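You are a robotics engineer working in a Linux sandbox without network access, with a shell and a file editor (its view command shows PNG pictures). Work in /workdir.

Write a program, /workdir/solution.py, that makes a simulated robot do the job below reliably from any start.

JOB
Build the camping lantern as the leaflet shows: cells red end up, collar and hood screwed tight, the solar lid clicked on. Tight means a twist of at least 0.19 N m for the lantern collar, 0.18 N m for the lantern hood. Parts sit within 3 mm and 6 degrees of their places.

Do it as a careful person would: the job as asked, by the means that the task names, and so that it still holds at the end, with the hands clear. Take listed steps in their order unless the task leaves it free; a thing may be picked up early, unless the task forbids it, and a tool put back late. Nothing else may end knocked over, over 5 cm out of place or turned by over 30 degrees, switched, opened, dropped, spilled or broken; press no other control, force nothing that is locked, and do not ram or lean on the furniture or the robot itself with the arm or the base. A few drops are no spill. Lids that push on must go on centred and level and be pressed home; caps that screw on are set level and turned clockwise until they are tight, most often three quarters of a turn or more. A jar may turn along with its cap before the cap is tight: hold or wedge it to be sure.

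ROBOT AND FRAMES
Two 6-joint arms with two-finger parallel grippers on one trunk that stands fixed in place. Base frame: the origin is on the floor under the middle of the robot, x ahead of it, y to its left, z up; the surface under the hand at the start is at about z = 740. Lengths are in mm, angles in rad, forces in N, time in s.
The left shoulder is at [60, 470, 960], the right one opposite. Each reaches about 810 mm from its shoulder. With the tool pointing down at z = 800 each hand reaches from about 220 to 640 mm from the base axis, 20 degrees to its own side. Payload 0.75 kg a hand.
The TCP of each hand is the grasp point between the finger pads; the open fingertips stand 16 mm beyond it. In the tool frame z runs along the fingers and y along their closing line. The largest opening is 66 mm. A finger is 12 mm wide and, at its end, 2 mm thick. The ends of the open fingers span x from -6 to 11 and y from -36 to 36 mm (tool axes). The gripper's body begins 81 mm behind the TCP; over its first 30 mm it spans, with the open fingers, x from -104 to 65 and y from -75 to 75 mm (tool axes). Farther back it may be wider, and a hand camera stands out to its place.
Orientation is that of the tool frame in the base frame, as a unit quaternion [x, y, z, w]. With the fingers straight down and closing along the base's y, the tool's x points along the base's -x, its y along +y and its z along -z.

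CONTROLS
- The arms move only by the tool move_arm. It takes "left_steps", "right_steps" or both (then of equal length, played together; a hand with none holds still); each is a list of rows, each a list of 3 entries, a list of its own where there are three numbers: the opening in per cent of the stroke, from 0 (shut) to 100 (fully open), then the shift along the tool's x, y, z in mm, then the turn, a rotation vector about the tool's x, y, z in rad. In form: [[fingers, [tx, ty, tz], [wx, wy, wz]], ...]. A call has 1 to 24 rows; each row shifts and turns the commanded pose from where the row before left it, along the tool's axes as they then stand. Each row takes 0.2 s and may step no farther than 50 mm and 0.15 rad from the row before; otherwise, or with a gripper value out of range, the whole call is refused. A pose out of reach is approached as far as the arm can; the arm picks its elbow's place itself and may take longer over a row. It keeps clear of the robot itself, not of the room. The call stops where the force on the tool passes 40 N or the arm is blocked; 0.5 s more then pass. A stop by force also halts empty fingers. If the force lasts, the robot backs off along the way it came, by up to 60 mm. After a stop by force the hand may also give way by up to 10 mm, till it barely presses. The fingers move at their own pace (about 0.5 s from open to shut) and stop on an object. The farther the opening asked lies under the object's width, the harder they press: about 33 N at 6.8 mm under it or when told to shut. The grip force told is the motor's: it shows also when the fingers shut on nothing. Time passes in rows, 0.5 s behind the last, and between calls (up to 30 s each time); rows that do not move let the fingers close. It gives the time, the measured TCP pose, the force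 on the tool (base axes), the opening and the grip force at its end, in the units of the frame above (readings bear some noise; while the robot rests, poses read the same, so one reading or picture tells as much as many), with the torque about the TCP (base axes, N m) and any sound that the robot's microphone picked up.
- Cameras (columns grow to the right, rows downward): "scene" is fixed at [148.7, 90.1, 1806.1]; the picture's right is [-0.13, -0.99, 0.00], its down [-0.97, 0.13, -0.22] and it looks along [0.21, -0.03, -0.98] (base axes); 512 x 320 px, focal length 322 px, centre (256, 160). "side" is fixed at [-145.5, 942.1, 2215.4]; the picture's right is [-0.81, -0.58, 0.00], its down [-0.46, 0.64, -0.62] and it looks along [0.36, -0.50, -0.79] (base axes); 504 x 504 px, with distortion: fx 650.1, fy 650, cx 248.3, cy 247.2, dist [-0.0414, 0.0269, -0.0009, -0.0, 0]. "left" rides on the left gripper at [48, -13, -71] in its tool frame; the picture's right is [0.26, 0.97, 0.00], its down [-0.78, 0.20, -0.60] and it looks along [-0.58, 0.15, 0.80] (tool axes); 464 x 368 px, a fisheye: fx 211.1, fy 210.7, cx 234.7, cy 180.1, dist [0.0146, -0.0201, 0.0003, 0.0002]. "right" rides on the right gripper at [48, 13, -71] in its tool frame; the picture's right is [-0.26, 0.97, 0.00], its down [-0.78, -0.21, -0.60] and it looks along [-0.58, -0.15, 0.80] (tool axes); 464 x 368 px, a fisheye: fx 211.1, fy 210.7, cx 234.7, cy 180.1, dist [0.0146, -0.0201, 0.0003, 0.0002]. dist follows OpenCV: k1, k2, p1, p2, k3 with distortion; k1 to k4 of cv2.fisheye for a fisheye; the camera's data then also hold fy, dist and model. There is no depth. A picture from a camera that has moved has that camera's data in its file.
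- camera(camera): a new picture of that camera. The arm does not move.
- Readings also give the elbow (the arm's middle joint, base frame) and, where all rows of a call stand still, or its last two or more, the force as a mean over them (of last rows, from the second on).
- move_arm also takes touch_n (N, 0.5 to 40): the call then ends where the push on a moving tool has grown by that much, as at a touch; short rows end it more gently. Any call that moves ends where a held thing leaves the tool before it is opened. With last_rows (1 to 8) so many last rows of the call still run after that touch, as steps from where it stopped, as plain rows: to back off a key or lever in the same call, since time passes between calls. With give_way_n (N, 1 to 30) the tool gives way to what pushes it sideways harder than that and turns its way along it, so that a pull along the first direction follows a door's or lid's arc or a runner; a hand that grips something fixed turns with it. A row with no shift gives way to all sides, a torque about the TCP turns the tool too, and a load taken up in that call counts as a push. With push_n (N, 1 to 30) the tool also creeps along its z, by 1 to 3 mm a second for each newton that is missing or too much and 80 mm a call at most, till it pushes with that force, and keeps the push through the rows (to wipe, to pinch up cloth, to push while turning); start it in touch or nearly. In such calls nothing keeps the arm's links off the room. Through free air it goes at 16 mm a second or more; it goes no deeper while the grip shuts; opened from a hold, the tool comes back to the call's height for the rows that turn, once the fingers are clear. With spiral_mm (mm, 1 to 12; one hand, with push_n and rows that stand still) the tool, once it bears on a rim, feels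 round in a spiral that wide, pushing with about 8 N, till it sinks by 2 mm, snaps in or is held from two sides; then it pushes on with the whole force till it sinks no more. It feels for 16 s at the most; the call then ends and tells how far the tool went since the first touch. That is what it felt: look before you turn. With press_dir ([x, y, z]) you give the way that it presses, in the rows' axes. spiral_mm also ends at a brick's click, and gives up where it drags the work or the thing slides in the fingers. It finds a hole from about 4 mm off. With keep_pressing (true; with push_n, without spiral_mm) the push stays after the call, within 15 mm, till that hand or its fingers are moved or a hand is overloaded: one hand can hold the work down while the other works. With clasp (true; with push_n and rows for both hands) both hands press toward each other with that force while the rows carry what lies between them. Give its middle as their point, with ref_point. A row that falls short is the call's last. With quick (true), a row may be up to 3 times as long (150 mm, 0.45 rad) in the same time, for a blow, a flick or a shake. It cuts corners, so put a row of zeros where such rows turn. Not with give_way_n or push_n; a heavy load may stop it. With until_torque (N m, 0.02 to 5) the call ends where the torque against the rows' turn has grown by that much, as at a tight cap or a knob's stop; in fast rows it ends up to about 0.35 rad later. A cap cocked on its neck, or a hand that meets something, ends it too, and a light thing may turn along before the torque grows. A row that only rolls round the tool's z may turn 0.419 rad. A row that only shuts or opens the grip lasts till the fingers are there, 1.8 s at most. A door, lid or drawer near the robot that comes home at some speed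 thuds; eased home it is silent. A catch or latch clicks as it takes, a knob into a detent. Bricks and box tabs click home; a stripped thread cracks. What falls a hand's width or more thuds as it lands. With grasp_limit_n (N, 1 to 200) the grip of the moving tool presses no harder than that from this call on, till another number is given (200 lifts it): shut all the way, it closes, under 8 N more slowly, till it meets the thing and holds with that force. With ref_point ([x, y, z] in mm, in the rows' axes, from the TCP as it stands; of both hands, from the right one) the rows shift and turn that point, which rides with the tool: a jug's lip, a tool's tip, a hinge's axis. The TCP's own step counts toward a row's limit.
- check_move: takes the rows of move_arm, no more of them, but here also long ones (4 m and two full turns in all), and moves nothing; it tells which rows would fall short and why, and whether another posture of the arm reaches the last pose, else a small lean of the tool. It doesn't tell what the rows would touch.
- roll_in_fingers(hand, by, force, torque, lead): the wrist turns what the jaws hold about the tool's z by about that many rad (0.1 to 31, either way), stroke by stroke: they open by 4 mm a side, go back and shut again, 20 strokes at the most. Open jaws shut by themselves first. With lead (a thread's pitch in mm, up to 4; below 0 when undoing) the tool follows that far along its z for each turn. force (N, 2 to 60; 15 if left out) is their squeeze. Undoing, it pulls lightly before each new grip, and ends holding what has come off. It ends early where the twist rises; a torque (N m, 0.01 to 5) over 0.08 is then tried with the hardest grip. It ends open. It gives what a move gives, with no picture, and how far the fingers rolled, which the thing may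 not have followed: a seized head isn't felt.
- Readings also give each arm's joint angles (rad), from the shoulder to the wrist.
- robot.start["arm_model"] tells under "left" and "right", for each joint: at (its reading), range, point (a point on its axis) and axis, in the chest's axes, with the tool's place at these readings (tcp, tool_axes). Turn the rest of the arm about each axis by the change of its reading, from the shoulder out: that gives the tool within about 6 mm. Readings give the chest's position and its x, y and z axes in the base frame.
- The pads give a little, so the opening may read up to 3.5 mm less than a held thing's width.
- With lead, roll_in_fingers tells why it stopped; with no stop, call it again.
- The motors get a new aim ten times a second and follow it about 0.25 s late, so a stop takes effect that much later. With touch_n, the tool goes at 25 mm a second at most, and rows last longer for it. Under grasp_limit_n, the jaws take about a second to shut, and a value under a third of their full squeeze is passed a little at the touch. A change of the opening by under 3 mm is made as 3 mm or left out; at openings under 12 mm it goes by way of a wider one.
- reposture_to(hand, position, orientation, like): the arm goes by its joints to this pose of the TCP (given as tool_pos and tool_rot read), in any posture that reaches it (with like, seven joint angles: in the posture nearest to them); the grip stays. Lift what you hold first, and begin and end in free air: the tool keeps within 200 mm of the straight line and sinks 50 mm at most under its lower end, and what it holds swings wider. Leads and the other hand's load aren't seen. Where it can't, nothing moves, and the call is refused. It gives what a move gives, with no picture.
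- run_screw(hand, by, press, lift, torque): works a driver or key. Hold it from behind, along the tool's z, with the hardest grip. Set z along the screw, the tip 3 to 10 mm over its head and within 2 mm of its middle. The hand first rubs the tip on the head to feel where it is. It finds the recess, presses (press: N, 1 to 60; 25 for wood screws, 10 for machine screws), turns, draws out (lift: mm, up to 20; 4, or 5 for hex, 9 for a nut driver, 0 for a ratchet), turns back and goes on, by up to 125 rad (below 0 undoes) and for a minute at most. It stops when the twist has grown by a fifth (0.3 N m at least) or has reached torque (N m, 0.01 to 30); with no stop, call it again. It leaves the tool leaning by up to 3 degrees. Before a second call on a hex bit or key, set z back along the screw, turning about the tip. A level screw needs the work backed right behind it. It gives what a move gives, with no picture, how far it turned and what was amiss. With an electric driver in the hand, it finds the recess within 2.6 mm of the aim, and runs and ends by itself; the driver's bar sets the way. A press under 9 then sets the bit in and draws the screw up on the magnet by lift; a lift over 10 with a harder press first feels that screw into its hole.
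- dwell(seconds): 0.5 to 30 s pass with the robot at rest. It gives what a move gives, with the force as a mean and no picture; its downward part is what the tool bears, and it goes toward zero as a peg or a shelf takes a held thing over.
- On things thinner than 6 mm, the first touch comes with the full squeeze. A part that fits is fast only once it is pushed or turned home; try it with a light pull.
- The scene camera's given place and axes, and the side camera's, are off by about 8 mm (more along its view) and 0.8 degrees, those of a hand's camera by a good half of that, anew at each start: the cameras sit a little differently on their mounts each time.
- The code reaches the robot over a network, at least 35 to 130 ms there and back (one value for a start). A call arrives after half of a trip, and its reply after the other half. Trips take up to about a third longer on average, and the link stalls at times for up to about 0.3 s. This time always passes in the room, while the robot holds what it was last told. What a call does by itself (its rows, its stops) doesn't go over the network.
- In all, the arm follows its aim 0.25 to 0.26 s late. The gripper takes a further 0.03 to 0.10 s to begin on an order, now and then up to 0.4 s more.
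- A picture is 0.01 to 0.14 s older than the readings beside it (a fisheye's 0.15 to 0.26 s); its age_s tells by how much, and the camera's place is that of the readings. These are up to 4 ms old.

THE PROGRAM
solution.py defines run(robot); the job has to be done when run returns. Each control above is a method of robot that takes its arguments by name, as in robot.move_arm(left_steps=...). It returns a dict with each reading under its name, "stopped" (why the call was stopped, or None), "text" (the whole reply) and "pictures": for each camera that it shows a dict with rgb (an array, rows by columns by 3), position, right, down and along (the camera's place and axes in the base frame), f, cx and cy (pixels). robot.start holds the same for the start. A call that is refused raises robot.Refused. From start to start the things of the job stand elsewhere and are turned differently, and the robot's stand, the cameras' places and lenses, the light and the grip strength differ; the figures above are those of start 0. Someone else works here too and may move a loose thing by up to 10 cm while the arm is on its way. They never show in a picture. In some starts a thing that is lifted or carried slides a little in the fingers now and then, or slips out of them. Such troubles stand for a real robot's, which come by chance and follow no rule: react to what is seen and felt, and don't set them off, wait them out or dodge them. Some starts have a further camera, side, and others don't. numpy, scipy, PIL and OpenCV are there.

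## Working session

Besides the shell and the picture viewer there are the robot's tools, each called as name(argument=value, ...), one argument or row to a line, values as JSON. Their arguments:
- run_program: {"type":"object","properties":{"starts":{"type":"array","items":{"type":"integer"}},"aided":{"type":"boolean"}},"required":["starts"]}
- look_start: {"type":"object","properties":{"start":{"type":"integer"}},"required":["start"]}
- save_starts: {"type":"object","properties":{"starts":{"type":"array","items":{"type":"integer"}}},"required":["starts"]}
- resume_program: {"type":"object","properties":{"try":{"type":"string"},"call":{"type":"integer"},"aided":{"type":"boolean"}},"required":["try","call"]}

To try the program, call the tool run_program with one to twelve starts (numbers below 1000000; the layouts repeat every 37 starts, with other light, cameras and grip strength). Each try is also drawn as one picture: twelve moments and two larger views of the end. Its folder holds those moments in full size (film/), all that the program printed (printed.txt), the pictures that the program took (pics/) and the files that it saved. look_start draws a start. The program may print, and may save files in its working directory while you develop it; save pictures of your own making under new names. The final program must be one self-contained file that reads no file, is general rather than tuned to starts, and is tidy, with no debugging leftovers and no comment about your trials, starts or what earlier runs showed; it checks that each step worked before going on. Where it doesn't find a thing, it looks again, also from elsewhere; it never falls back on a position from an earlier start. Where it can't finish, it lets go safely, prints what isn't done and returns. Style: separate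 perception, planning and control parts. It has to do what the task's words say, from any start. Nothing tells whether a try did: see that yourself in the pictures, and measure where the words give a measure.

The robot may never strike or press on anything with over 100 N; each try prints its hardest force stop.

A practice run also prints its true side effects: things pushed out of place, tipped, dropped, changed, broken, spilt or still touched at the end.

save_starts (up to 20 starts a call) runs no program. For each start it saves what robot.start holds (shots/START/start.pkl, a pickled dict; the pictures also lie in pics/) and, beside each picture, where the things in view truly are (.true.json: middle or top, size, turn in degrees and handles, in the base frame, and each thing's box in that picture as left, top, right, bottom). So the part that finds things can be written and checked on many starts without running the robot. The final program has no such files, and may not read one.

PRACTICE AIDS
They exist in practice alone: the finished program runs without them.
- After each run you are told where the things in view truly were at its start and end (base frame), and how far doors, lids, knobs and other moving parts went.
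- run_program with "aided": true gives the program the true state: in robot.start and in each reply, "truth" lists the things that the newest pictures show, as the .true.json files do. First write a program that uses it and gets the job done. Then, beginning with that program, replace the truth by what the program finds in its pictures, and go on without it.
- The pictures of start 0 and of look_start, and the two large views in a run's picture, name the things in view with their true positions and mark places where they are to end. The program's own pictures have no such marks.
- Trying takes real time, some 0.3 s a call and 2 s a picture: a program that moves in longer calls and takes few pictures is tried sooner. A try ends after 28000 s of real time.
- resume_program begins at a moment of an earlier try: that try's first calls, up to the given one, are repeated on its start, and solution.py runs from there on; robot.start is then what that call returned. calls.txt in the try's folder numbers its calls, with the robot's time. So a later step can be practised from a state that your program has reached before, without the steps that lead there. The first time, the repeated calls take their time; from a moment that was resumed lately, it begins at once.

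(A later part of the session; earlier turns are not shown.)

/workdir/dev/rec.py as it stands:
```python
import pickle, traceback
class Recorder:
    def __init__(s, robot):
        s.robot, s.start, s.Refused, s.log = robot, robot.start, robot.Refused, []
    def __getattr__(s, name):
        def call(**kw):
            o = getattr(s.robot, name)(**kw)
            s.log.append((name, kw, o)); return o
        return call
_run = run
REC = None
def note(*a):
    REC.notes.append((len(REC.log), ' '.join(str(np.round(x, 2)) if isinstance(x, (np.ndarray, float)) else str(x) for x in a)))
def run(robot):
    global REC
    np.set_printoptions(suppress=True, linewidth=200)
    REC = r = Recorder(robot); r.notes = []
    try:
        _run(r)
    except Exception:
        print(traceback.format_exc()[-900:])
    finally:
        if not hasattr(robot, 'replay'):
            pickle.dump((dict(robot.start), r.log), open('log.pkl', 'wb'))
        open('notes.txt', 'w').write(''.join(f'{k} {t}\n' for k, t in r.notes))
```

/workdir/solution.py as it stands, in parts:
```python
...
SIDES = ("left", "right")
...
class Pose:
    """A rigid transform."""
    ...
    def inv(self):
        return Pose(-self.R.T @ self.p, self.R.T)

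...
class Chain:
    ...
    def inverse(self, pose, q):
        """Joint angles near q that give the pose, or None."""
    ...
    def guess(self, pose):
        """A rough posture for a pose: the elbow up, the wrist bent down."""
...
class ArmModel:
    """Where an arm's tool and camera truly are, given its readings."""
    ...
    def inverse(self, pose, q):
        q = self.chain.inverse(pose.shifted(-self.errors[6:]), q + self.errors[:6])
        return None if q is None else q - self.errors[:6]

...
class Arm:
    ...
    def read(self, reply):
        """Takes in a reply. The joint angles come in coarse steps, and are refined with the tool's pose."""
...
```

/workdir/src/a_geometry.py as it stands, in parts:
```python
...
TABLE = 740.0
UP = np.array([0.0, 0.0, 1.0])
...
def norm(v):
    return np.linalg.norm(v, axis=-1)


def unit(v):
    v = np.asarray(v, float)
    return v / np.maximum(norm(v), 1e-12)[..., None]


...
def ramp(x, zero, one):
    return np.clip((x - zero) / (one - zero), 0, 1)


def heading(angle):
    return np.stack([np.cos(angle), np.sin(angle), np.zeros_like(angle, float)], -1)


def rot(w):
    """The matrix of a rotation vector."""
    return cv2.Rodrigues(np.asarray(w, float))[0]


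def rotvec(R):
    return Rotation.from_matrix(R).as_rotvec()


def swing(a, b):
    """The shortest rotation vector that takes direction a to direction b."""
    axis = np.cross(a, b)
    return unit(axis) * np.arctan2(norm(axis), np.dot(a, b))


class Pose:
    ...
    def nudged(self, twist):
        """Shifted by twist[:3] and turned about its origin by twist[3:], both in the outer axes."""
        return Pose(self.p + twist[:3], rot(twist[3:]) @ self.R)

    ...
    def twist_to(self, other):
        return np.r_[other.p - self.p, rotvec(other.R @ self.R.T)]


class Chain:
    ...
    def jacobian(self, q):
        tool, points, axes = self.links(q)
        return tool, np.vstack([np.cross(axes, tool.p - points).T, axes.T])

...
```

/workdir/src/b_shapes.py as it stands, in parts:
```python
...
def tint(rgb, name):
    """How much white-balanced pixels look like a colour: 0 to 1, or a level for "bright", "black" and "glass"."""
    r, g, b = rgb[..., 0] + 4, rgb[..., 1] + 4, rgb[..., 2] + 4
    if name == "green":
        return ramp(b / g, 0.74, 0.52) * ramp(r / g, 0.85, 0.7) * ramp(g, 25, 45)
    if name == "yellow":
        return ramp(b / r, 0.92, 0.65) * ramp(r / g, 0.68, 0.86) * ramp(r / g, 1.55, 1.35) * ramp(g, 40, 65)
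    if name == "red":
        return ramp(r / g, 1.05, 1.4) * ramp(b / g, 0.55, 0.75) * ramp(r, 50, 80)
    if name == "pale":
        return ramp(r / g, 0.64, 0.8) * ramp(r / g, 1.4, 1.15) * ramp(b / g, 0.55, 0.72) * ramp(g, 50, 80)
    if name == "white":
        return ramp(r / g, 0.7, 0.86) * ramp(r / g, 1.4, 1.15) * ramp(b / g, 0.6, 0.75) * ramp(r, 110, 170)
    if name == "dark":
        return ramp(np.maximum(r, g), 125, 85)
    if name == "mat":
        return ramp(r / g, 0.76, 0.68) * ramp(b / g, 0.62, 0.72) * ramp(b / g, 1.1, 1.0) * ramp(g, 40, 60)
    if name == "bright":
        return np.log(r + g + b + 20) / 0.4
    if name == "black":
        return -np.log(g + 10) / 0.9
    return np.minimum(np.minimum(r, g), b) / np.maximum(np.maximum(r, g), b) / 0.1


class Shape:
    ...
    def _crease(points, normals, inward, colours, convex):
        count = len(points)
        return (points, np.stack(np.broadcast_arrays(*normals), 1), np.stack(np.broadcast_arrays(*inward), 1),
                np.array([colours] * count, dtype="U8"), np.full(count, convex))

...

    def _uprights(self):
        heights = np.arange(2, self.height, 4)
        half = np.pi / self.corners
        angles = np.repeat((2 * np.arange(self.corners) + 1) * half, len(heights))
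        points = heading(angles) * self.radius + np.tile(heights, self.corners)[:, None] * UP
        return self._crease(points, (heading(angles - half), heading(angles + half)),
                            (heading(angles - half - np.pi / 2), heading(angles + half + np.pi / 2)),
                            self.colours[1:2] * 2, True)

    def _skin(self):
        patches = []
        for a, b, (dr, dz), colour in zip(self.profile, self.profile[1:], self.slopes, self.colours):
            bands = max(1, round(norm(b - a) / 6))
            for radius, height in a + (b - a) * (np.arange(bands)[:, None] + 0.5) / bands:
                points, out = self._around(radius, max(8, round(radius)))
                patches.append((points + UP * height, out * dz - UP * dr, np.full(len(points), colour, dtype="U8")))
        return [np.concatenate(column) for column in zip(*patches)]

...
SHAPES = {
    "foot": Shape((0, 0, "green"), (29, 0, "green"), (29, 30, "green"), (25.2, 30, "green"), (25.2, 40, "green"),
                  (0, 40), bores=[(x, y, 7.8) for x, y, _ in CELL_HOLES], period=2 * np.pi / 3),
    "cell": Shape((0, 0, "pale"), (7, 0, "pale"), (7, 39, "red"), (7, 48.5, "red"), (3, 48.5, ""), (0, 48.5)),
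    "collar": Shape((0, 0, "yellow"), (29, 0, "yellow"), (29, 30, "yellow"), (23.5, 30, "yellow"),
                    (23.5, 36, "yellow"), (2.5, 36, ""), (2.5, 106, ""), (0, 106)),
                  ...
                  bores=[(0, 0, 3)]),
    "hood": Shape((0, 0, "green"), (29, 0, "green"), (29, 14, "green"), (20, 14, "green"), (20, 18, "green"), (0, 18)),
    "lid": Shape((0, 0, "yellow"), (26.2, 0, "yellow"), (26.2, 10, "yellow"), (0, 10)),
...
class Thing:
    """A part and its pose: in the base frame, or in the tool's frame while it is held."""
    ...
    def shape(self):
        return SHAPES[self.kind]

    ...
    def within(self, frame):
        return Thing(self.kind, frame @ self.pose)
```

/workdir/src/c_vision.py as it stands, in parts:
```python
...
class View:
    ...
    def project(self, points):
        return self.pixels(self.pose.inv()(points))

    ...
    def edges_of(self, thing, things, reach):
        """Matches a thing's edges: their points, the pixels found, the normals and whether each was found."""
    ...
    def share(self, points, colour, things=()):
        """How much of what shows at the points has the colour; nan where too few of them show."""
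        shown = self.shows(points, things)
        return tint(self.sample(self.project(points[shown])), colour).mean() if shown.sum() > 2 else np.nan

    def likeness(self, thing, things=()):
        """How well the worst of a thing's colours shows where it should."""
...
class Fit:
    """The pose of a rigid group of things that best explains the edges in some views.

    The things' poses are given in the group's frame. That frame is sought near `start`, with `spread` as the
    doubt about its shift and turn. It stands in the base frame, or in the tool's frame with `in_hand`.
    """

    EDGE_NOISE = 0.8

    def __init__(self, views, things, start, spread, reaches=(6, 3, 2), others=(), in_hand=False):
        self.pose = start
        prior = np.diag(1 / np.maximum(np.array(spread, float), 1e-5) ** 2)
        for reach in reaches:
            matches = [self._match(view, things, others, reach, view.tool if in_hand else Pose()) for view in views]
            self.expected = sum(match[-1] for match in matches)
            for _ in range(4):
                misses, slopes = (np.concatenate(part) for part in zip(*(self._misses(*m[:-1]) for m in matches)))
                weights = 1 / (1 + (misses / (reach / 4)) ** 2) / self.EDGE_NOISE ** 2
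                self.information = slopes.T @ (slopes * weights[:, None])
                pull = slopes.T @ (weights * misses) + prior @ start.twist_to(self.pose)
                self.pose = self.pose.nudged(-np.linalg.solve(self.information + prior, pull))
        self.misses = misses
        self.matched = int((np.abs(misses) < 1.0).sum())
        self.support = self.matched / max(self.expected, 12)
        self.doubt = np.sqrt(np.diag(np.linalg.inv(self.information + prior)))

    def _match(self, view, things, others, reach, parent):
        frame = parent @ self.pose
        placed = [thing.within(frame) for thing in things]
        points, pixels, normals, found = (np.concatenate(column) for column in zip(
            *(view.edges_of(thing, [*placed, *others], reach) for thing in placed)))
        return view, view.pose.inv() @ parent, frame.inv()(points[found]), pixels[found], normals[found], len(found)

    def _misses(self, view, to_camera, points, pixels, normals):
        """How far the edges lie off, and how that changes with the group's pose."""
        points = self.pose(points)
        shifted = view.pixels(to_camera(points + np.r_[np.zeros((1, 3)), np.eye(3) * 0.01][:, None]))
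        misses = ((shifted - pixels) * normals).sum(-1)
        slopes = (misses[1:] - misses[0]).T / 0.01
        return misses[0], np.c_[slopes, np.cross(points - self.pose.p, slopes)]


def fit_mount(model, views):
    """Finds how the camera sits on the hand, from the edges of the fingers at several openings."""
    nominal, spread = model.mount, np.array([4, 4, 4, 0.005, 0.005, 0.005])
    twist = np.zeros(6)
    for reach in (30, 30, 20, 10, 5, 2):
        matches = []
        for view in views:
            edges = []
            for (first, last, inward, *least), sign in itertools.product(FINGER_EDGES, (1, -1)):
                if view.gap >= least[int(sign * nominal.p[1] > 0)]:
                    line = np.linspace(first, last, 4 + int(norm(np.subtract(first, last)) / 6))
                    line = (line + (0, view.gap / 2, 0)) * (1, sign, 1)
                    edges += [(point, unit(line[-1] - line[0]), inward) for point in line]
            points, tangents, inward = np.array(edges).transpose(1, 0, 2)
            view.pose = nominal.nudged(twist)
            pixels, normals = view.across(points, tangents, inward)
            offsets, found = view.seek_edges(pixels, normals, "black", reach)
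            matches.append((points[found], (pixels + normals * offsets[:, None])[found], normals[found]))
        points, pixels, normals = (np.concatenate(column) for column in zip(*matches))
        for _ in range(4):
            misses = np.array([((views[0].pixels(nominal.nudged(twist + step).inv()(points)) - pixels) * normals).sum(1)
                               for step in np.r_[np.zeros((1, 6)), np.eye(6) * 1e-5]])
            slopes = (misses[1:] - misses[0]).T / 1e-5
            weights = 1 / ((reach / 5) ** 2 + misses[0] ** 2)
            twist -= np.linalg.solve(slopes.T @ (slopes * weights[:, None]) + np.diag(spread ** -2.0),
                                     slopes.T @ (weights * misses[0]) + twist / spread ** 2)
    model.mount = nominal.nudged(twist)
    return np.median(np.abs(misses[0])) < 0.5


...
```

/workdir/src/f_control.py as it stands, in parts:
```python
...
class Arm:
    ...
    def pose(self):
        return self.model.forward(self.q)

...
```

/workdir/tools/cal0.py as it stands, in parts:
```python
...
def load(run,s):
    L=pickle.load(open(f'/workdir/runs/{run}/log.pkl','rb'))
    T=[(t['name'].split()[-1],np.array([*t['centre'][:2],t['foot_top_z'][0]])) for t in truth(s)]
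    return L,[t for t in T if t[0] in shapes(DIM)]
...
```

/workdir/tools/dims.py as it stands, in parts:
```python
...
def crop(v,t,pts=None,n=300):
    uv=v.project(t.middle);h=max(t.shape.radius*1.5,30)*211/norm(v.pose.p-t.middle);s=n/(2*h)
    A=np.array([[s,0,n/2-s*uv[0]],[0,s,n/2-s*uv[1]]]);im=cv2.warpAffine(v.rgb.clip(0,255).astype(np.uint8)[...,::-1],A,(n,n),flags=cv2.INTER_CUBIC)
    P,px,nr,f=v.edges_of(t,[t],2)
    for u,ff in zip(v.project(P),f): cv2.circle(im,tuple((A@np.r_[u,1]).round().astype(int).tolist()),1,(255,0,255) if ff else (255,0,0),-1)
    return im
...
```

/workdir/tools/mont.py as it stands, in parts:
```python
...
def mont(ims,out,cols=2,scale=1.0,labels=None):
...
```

View /workdir/pics/m.png

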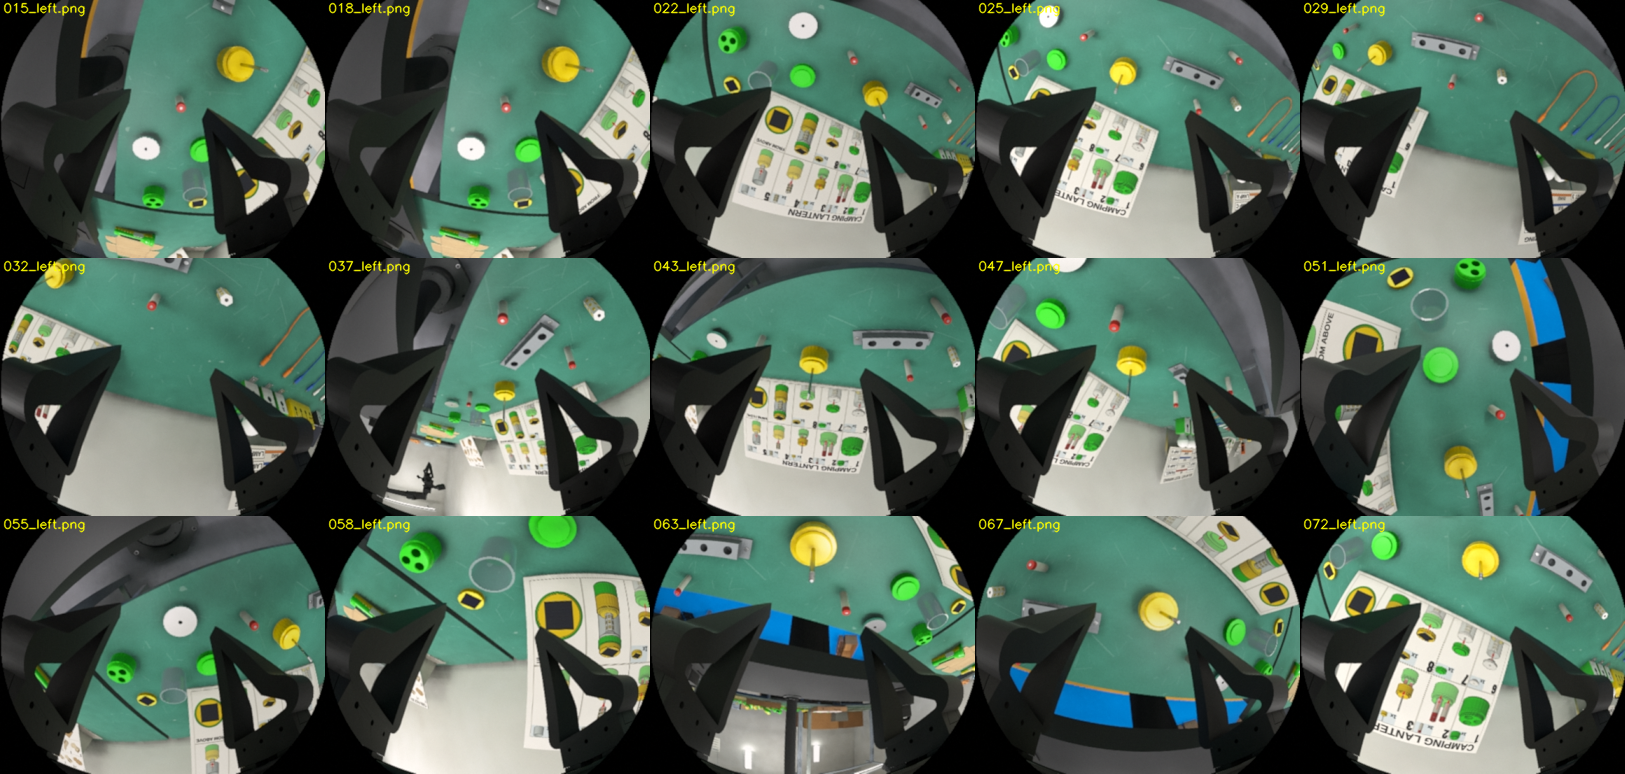

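```bash
cd /workdir && ls -la runs/007_start24 runs/005_start0/log.pkl; cat runs/007_start24/printed.txt; ls runs/007_start24/pics | head -12; cat runs/007_start24/pics/009_left.json; head -c 900 runs/007_start24/calls.txt; df -h /workdir
```

```text
-rw-r--r-- 1 agent agent 63330470 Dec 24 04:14 runs/005_start0/log.pkl

runs/007_start24:
total 1488
drwxr-xr-x  4 agent agent    4096 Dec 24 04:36 .
drwxr-xr-x 20 agent agent    4096 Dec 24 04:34 ..
-rw-r--r--  1 agent agent    2143 Jan  1  1970 calls.txt
drwxr-xr-x  2 agent agent    4096 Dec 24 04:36 film
-rw-r--r--  1 agent agent 1458600 Jan  1  1970 film.png
-rw-r--r--  1 agent agent    2746 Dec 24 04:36 notes.txt
drwxr-xr-x  2 agent agent    4096 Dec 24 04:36 pics
-rw-r--r--  1 agent agent       0 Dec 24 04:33 printed.txt
-rw-r--r--  1 agent agent   34591 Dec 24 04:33 solution.py
000_left.json
000_left.png
000_right.json
000_right.png
000_scene.json
000_scene.png
000_side.json
000_side.png
008_left.json
008_left.png
011_left.json
011_left.png
1 3.2 s move_arm
2 6.1 s move_arm
3 10.2 s move_arm
4 11.6 s move_arm
5 12.8 s dwell
6 12.9 s camera
7 14.8 s move_arm
8 15.9 s dwell
9 16.1 s camera
10 17.6 s move_arm
11 18.7 s dwell
12 18.8 s camera
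13 20.3 s move_arm
14 21.4 s dwell
15 21.6 s camera
16 26.5 s move_arm
17 27.7 s dwell
18 27.8 s camera
19 29.9 s move_arm
20 31.0 s dwell
21 31.2 s camera
22 34.5 s move_arm
23 35.6 s dwell
24 35.8 s camera
25 37.2 s move_arm
26 38.4 s dwell
27 38.5 s camera
28 44.0 s move_arm
29 45.6 s move_arm
30 46.8 s dwell
31 47.0 s camera
32 52.5 s move_arm
33 58.2 s move_arm
34 59.1 s move_arm
35 60.2 s dwell
36 60.3 s camera
37 64.4 s move_arm
38 65.5 s dwell
39 65.7 s camera
40 70.1 s move_arm
41 71.3 s dwell
42 71.4 s camera
43 76.7 s move_arm
44 77.8 s dwell
45 77.9 s camera
46 80.9 s move_arm
47 82.0 s dwell
48 82.2 s camera
49 87.7 s move_arm
50 91.1 s move_arm
51 92.2 s dwell
52 92.3 s camerFilesystem      Size  Used Avail Use% Mounted on
/dev/vda        252G  2.0G   80G   3% /cat: runs/007_start24/pics/009_left.json: No such file or directory
```

```bash
cd /workdir && cat runs/007_start24/pics/008_left.json | tr -d ' \n'; echo; python3 - <<'E'
p='/workdir/dev/rec.py';s=open(p).read()
s=s.replace("if not hasattr(robot, 'replay'):","if 'replay' not in robot.start:")
s=s.replace("s.log.append((name, kw, o)); return o","s.log.append((name, kw, {**o, 'pictures': {c: {k: v for k, v in p.items() if k != 'rgb'} for c, p in o.get('pictures', {}).items()}})); return o")
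open(p,'w').write(s)
E
cat > tools/fix007.py <<'E'
from data import *
import json
for s in STARTS:
    st=pickle.load(open(f'/workdir/shots/{s}/start.pkl','rb'));log=[];n={'left':0,'right':0};M={k:ArmModel(st,k) for k in SIDES}
    for f in sorted(glob.glob(f'/workdir/runs/007_start{s}/pics/*.json'))[4:]:
        side=f.split('_')[-1][:-5];j=json.load(open(f));m=M[side]
        if side not in j and 'position' not in j: print(j)
        P=Pose(j['position'],Rotation.from_matrix(np.array([j['right'],j['down'],j['along']]).T).as_matrix())@m.mount.inv()
        q=m.inverse(P,m.chain.guess(P));g=([26,40,53]+[66]*30)[n[side]];n[side]+=1
        log.append(('dwell',{},{side+'_joint angles':np.insert(q,2,0),side+'_tool_pos':P.p,side+'_tool_rot':Rotation.from_matrix(P.R).as_quat(),side+'_ft_force':[0]*3,side+'_moment':[0]*3,side+'_finger_gap':g}))
        log.append(('camera',{'camera':side},{'pictures':{side:{k:v for k,v in st['pictures'][side].items() if k!='rgb'}}}))
    pickle.dump((st,log),open(f'/workdir/runs/007_start{s}/log.pkl','wb'))
L=pickle.load(open('/workdir/runs/005_start37/log.pkl','rb'))
print([l[3][l[1]+'_finger_gap'] for l in L if l[0]=='f'])
E
python3 - <<'E'
p='/workdir/tools/data.py';s=open(p).read()
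s=s.replace('''def views(run,mount=True):
    st,log=pickle.load(open(f'/workdir/runs/{run}/log.pkl','rb'))
''','''def load(run):
    st,log=pickle.load(open(f'/workdir/runs/{run}/log.pkl','rb'))
    files=sorted((f for f in glob.glob(f'/workdir/runs/{run}/pics/*.png') if '/000_' not in f),key=lambda f:int(f.split('/')[-1].split('_')[0]))
    pics=[p for n,k,o in log for p in o.get('pictures',{}).values()]
    assert len(pics)<=len(files)
    for p,f in zip(pics,files[len(files)-len(pics):]): p['rgb']=cv2.imread(f)[...,::-1];p['file']=f
    return st,log
def views(run,mount=True):
    st,log=load(run)
''')
open(p,'w').write(s)
E
grep -n "'f'" runs/005_start37/solution.py; cd tools; python3 fix007.py && time python3 det1.py
```

```text
{"position":[316.7,131.5,990.6],"right":[0.9681,0.2464,0.0461],"down":[0.2021,-0.8757,0.4387],"along":[0.1485,-0.4154,-0.8975],"f":211.1,"cx":234.7,"cy":180.1,"fy":210.7,"dist":[0.0146,-0.0201,0.0003,0.0002],"model":"fisheye","age_s":0.195}
56:            A.pic('f')
[66.0, 53.0, 40.0, 26.0, 12.9, 0.0, 66.0, 53.0, 40.0, 26.0, 12.9, 0.0]
13 684 16
33 700 16
7 724 18
24 720 17
12 773 18
31 719 17
foot 187 supp [0.25 0.87] like [0.12 0.67] score [0.   0.1  0.55] | bad 309 [0.24 0.29 0.31 0.32 0.55]
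cell 229 supp [0.79 0.94] like [0.82 0.99] score [0.64 0.79 0.9 ] | bad 22 [0.47 0.51 0.6  0.63 0.77]
collar 149 supp [0.26 0.84] like [0.84 1.  ] score [0.   0.32 0.79] | bad 178 [0.51 0.59 0.67 0.67 0.77]
tower 116 supp [0.23 0.84] like [0.61 0.98] score [0.14 0.39 0.83] | bad 949 [0.52 0.56 0.57 0.61 0.72]
globe 99 supp [0.27 0.98] like [1. 1.] score [0.01 0.61 0.96] | bad 672 [1. 1. 1. 1. 1.]
cone 102 supp [0.14 1.  ] like [0.95 1.  ] score [0.14 0.42 0.95] | bad 771 [0.44 0.45 0.53 0.57 0.94]
hood 131 supp [0.7  0.92] like [0.96 1.  ] score [0.45 0.82 0.91] | bad 317 [0.58 0.6  0.61 0.91 0.97]
lid 54 supp [0.54 0.9 ] like [0.79 0.99] score [0.   0.55 0.78] | bad 35 [0.24 0.38 0.52 0.64 0.65]
real	0m53.541s
user	1m41.861s
sys	0m2.004s
```

```bash
cd /workdir/tools && cat > det1v.py <<'E'
from data import *
R=pickle.load(open('/tmp/det1.pkl','rb'));ims=[];lab=[]
for k in MARKS:
    b=sorted([r for r in R if r[2]==k and r[3]>=20+.08*r[4]],key=lambda r:-r[9])[:6]
    g=[r for r in R if r[2]==k and r[3]<20+.08*r[4] and .3<r[9]<.62][:6]
    for r in (b+[None]*6)[:6]+(g+[None]*6)[:6]:
        ims.append(r[-1] if r else np.zeros((120,120,3),np.uint8));lab.append(f'{k[:3]} {r[5]:.2f} {r[6]:.1f} {r[8]:.1f}' if r else '')
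mont(ims,'/workdir/pics/m.png',12,1,lab)
E
python3 det1v.py
```

```text
(no output)
```

View /workdir/pics/m.png

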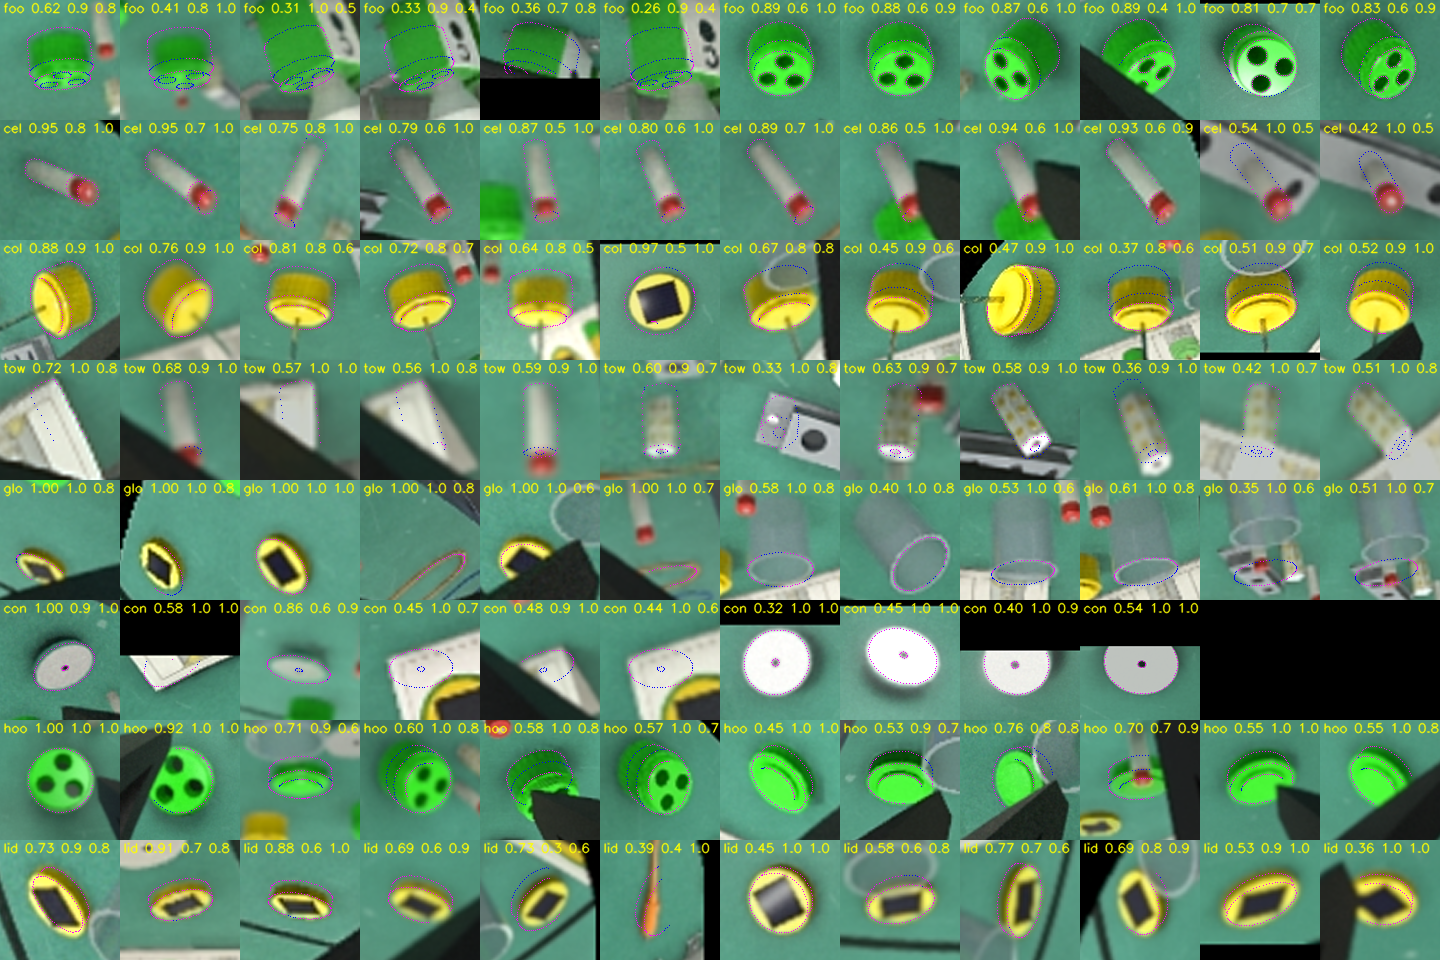

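```bash
cd /workdir && python3 - <<'E'
p='/workdir/src/b_shapes.py';s=open(p).read()
s=s.replace('''ramp(np.maximum(r, g), 125, 85)
''','''ramp(np.maximum(r, g), 155, 115)
    if name == "glass":
        return ramp(r / g, 0.58, 0.66) * ramp(r / g, 1.2, 1.1) * ramp(b / g, 0.82, 0.88) * ramp(g, 50, 80)
''')
s=s.replace('''np.full(len(points), colour, dtype="U12")))
        points,''','''np.full(len(points), "glass" if self.clear else colour, dtype="U12")))
        points,''')
s=s.replace('''(20, 18, "green"), (0, 18)),''','''(20, 18, "green"), (0, 18),
                  spots=[(0, 0, 24, "not dark")]),''')
s=s.replace("colours[off < 1.25], colours[off < 0.75] = \"\", colour","colours[off < 1.15], colours[off < 0.75] = \"\", colour")
open(p,'w').write(s)
p='/workdir/src/d_scene.py';s=open(p).read()
s=s.replace("(8, 8, 6, 0.03, 0.03, 0.5)","(20, 20, 15, 0.02, 0.02, 0.5)").replace("reaches=(8, 5, 3, 2)","reaches=(8, 8, 5, 3, 2)")
open(p,'w').write(s)
E
cd tools; cat > t.py <<'E'
from data import *
R=pickle.load(open('/tmp/det1.pkl','rb'));ims=[]
for k in ('cone','hood','lid','globe'):
  for r in [r for r in R if r[2]==k and r[3]<20+.08*r[4] and .3<r[9]<.62][:2]:
    A,V=views(f'007_start{r[0]}');v=[v for v in V if v.k==r[1]][0]
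    g=max(standing_parts(v,[k],True),key=lambda g:g.score);ims.append(crop(v,g.thing,380));print(k,g.fit.support,g.fit.expected,len(g.fit.misses),np.percentile(g.fit.misses,[10,50,90]),g.thing.pose.p)
mont(ims,'/workdir/pics/m.png',4)
E
python3 t.py
```

```text
cone 0.9642857142857143 84 84 [-0.65 -0.41 -0.16] [ 326.46 -148.71  741.46]
cone 0.19672131147540983 61 15 [-1.4  -0.29  0.22] [602.94 -76.89 742.99]
hood 0.9647887323943662 142 137 [-0.42 -0.02  0.46] [ 497.4  -158.47  753.35]
hood 0.824 125 109 [-0.4  -0.05  0.65] [ 330.06 -247.65  755.84]
lid 0.5887850467289719 107 107 [-2.29 -0.77  0.07] [ 335.65 -452.41  741.2 ]
lid 0.47706422018348627 109 108 [-1.76 -0.    2.33] [ 520.38 -213.03  732.45]
globe 0.625 72 53 [-0.14  0.05  2.54] [ 486.08 -122.74  736.82]
globe 0.9166666666666666 72 67 [0.55 0.7  0.87] [ 518.06 -136.75  740.46]
```

View /workdir/pics/m.png

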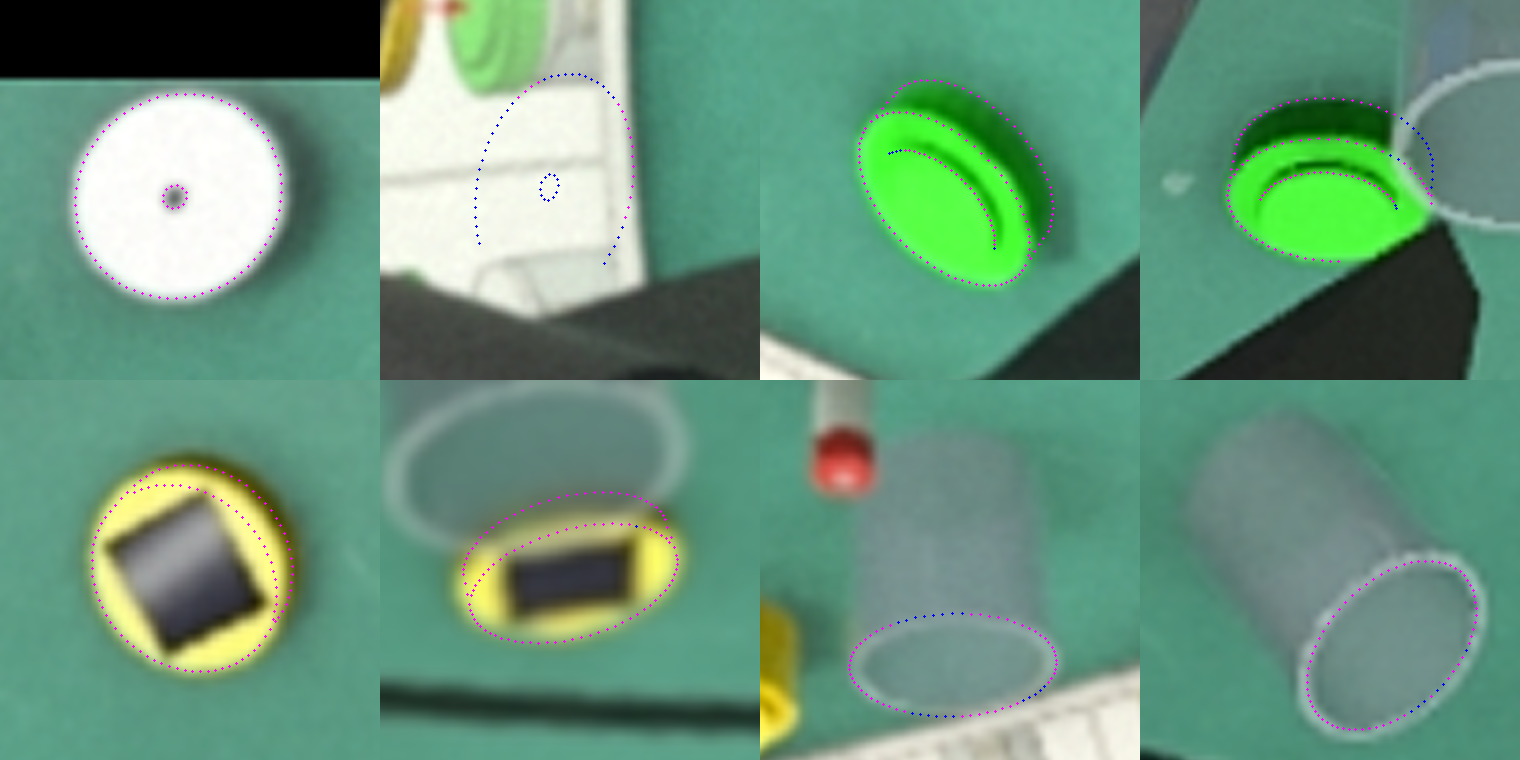

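```bash
cd /workdir/tools; cat > t.py <<'E'
from data import *
R=pickle.load(open('/tmp/det1.pkl','rb'));ims=[]
for k in ('globe',):
  for r in [r for r in R if r[2]==k and r[3]<20+.08*r[4] and .3<r[9]<.62][1:2]:
    A,V=views(f'007_start{r[0]}');v=[v for v in V if v.k==r[1]][0]
    g=max(standing_parts(v,[k],True),key=lambda g:g.score)
    print(v.pose.p,g.fit.information,np.linalg.eigh(g.fit.information[:3,:3]),g.fit.misses)
    for sp in (20,200):
        f=Fit([v],[Thing(k,Pose())],g.thing.pose,[sp]*3+[.02]*3);print(f.pose.p,f.misses.mean(),f.pose.axis)
E
python3 t.py
```

```text
[ 263.32 -387.33 1053.75] [[    2.89    -0.61     2.27    30.02   175.16     4.87]
 [   -0.61     2.56     1.88  -158.23   -32.47     1.53]
 [    2.27     1.88     4.12  -117.85   137.71     2.45]
 [   30.02  -158.23  -117.85 11255.54  1101.18  -559.18]
 [  175.16   -32.47   137.71  1101.18 11795.15   605.37]
 [    4.87     1.53     2.45  -559.18   605.37   303.54]] EighResult(eigenvalues=array([0.02, 3.29, 6.25]), eigenvectors=array([[ 0.58, -0.65,  0.48],
       [ 0.57,  0.75,  0.33],
       [-0.58,  0.08,  0.81]])) [0.89 1.04 0.59 0.54 0.54 0.38 0.54 0.3  0.77 0.5  0.71 0.56 0.67 0.78 0.58 0.75 0.66 0.62 0.79 0.98 0.83 0.7  0.66 0.74 0.81 0.83 0.87 0.91 0.75 0.62 0.61 0.59 0.55 0.67 0.74 0.87 0.68 0.74 0.64
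 0.58 0.75 0.8  0.7  0.66 0.68 0.81 0.89 0.69 0.66 0.97 0.8  0.7  0.68 0.6  0.62 0.7  0.78 0.81 0.73 0.75 0.71 0.65 0.73 0.7  0.78 0.78 0.83]
[ 510.47 -143.81  748.3 ] 0.024914672016656602 [-0.01 -0.02  1.  ]
[ 509.87 -144.38  748.81] 0.01225265739754899 [-0.01 -0.01  1.  ]
```

```bash
cd /workdir/tools; grep -n "spread" ../src/d_scene.py; cat >> t.py <<'E'
    print(marked_places(v,*MARKS[k]))
    for p in marked_places(v,*MARKS[k]):
      if norm(p-g.thing.pose.p)<30:
        for n in range(1,6):
            f=Fit([v],[Thing(k,Pose())],Pose(p),(20,20,15,.02,.02,.5),(8,8,5,3,2)[:n]);print(f.pose.p,f.misses.mean(),rotvec(f.pose.R))
E
python3 t.py | tail -12
```

```text
39:    def __init__(self, view, guess, spread, others=(), reaches=(8, 8, 5, 3, 2)):
42:        fit = max((Fit([view], bare, guess.pose @ Pose(R=rot(UP * turn)), spread, reaches, others) for turn in turns),
57:    spread = (20, 20, 15, 0.02, 0.02, 0.5) if rough else (8, 8, 1, 0.002, 0.002, 0.5)
64:                sighting = Sighting(view, guess, spread)
[[ 520. -136.  740.]
 [ 294. -330.  740.]
 [ 318. -482.  740.]
 [ 654. -444.  740.]
 [ 374. -112.  740.]
 [ 392. -116.  740.]
 [ 604. -372.  740.]]
[ 515.12 -139.64  743.83] 0.08193072024577389 [ 0.01 -0.01 -0.2 ]
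[ 517.52 -137.01  741.15] 0.47503317575367715 [ 0.01 -0.   -0.17]
[ 517.86 -136.72  740.75] 0.6659747968805863 [ 0.01 -0.   -0.15]
[ 517.77 -136.94  740.86] 0.6295903846201546 [ 0.01 -0.   -0.17]
[ 518.06 -136.75  740.46] 0.7103648577427122 [ 0.01 -0.   -0.15]
```

```bash
cd /workdir && python3 - <<'E'
p='/workdir/src/c_vision.py';s=open(p).read()
a=s.index("    EDGE_NOISE = 0.8");b=s.index("def fit_mount")
s=s[:a]+'''    EDGE_NOISE = 0.8

    def __init__(self, views, things, start, spread, reaches=(6, 3, 2), others=(), in_hand=False):
        self.pose = start
        prior = np.diag(1 / np.array(spread, float) ** 2)
        for reach in reaches:
            misses, slopes, found = (np.concatenate(column) for column in zip(
                *(self._misses(view, things, others, reach, view.tool if in_hand else Pose()) for view in views)))
            pull, step = prior @ start.twist_to(self.pose), np.zeros(6)
            for _ in range(5):
                weights = found / (1 + ((misses + slopes @ step) / (reach / 4)) ** 2) / self.EDGE_NOISE ** 2
                information = slopes.T @ (slopes * weights[:, None]) + prior
                step = -np.linalg.solve(information, slopes.T @ (weights * misses) + pull)
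            self.pose = self.pose.nudged(step)
        self.misses = (misses + slopes @ step)[found]
        self.matched, self.expected = int((np.abs(self.misses) < 1.0).sum()), len(found)
        self.support = self.matched / max(self.expected, 12)
        self.doubt = np.sqrt(np.diag(np.linalg.inv(information)))

    def _misses(self, view, things, others, reach, parent):
        """How far the edges lie off, how that changes with the group's pose, and which were found at all."""
        placed = [thing.within(parent @ self.pose) for thing in things]
        points, pixels, normals, found = (np.concatenate(column) for column in zip(
            *(view.edges_of(thing, [*placed, *others], reach) for thing in placed)))
        shifted = view.project(points + np.r_[np.zeros((1, 3)), parent.R.T * 0.01][:, None])
        misses = ((shifted - pixels) * normals).sum(-1)
        slopes = (misses[1:] - misses[0]).T / 0.01
        return misses[0], np.c_[slopes, np.cross(parent.inv()(points) - self.pose.p, slopes)], found


'''+s[b:]
open(p,'w').write(s)
p='/workdir/src/b_shapes.py';s=open(p).read()
s=s.replace("spots=(), period=0.0):","spots=(), panel=0.0, period=0.0):")
s=s.replace('''        if self.clear:
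            points, out''','''        if panel:
            creases.append(self._panel(panel))
        if self.clear:
            points, out''')
s=s.replace('''    def _uprights(self):''','''    def _panel(self, width):
        out = heading(np.repeat(np.arange(4), 11) * np.pi / 2)
        points = (out / 2 + np.cross(UP, out) * np.tile(np.linspace(-0.3, 0.3, 11), 4)[:, None]) * width
        return self._crease(points + UP * self.height, (0 * out, UP), (-UP, out), ("", self.colours[-1]), True)

    def _uprights(self):''')
s=s.replace('''spots=[(0, 0, 17, "not yellow")]),''','''spots=[(0, 0, 20, "not yellow")], panel=34.0, period=np.pi / 2),''')
s=s.replace("(x, y, radius), and spots of another colour, as (x, y, radius, colour).","(x, y, radius), spots of another colour, as (x, y, radius, colour), and a square panel of some width.")
s=s.replace('''            bands = max(1, round(norm(b - a) / 6))''','''            bands = max(1, round(norm(b - a) / 5))''')
open(p,'w').write(s)
p='/workdir/src/d_scene.py';s=open(p).read()
a=s.index("def standing_parts")
s=s[:a]+'''def apart(sightings):
    """Of sightings that claim the same spot, the best."""
    kept = []
    for sighting in sorted(sightings, key=lambda sighting: -sighting.score):
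        thing = sighting.thing
        if all(norm((thing.middle - other.thing.middle)[:2]) > 0.7 * (thing.shape.radius + other.thing.shape.radius)
               for other in kept):
            kept.append(sighting)
    return kept


def standing_parts(view, kinds, spread):
    """Sightings of the upright parts of these kinds in a picture."""
    found = []
    for kind in kinds:
        for place in marked_places(view, *MARKS[kind]):
            guess = Thing(kind, Pose(place))
            if view.share(place + ring(guess.shape.radius + 22), "mat", [guess]) > 0.35:
                if kind == "foot" or view.likeness(guess) > 0.25:
                    sighting = Sighting(view, guess, spread)
                    if sighting.score > 0.5 and norm(sighting.thing.pose.p - place) < 0.14 * norm(place - view.pose.p):
                        found.append(sighting)
    return apart(found)


def clusters(sightings, gate):
    """Sorts sightings into groups that are of one part each."""
    places = np.array([sighting.thing.middle for sighting in sightings]).reshape(-1, 3)
    kinds = np.array([sighting.kind for sighting in sightings])
    near = (norm((places[:, None] - places)[..., :2]) < gate) & (kinds[:, None] == kinds)
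    groups = []
    while near.any():
        members = near[near.sum(1).argmax()].copy()
        groups.append(list(itertools.compress(sightings, members)))
        near[members], near[:, members] = False, False
    return groups


def adjust(models, groups, slack):
    """Sets the arms' errors so that each part is seen in one place on the table. Gives the misses, in their units."""
    middles = np.array([np.median([sighting.thing.middle for sighting in group], 0) for group in groups])
    levels = TABLE + np.array([Thing(group[0].kind, Pose()).middle[2] for group in groups])
    spread = np.r_[np.tile(ArmModel.SPREAD, len(models)),
                   np.ravel([(1e3, 1e3, 3 if group[0].kind == "cell" else 0.3) for group in groups])]
    first = 9 * len(models)
    for _ in range(6):
        rows, misses = [], []
        for index, group in enumerate(groups):
            for sighting in group:
                view, middle = sighting.view, sighting.thing.middle
                far = norm(middle - view.pose.p)
                axes = rot(swing(-UP, unit(middle - view.pose.p))).T
                scale = axes / np.array([0.15 + far * 0.0015] * 2 + [far ** 2 * 1.2e-4 * np.sqrt(29 / SHAPES[sighting.kind].radius)])[:, None]
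                J = view.model.chain.jacobian(view.q + view.model.errors[:6])[1]
                row, at = np.zeros((3, len(spread))), 9 * models.index(view.model)
                row[:, at:at + 9] = np.c_[np.c_[scale, np.cross(middle - view.tool.p, scale)] @ J, scale]
                row[:, first + 3 * index:first + 3 * index + 3] = -scale
                rows.append(row)
                misses.append(scale @ (middle - middles[index]))
        misses, rows = np.array(misses), np.concatenate(rows)
        weights = np.repeat(1 / (1 + (norm(misses) / slack) ** 2), 3)
        off = np.r_[np.ravel([model.errors for model in models]), np.ravel(np.outer(middles[:, 2] - levels, UP))]
        step = -np.linalg.solve(rows.T @ (rows * weights[:, None]) + np.diag(spread ** -2.0),
                                rows.T @ (weights * misses.ravel()) + off / spread ** 2)
        for model, change in zip(models, step[:first].reshape(-1, 9)):
            model.errors = model.errors + change
        middles += step[first:].reshape(-1, 3)
        for view in {sighting.view for group in groups for sighting in group}:
            view.place()
    return misses


ROUGH = (20, 20, 15, 0.02, 0.02, 0.5)
LOOSE = (20, 20, 15, 0.002, 0.002, 0.5)
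ON_TABLE = (8, 8, 0.4, 0.002, 0.002, 0.5)
E
cat > /dev/null
python3 - <<'E'
E
cat > /tmp/x <<'E'
E
echo
```

```text
  File "<stdin>", line 54
    s=s[:a]+'''def apart(sightings):
            ^
SyntaxError: unterminated triple-quoted string literal (detected at line 128)
```

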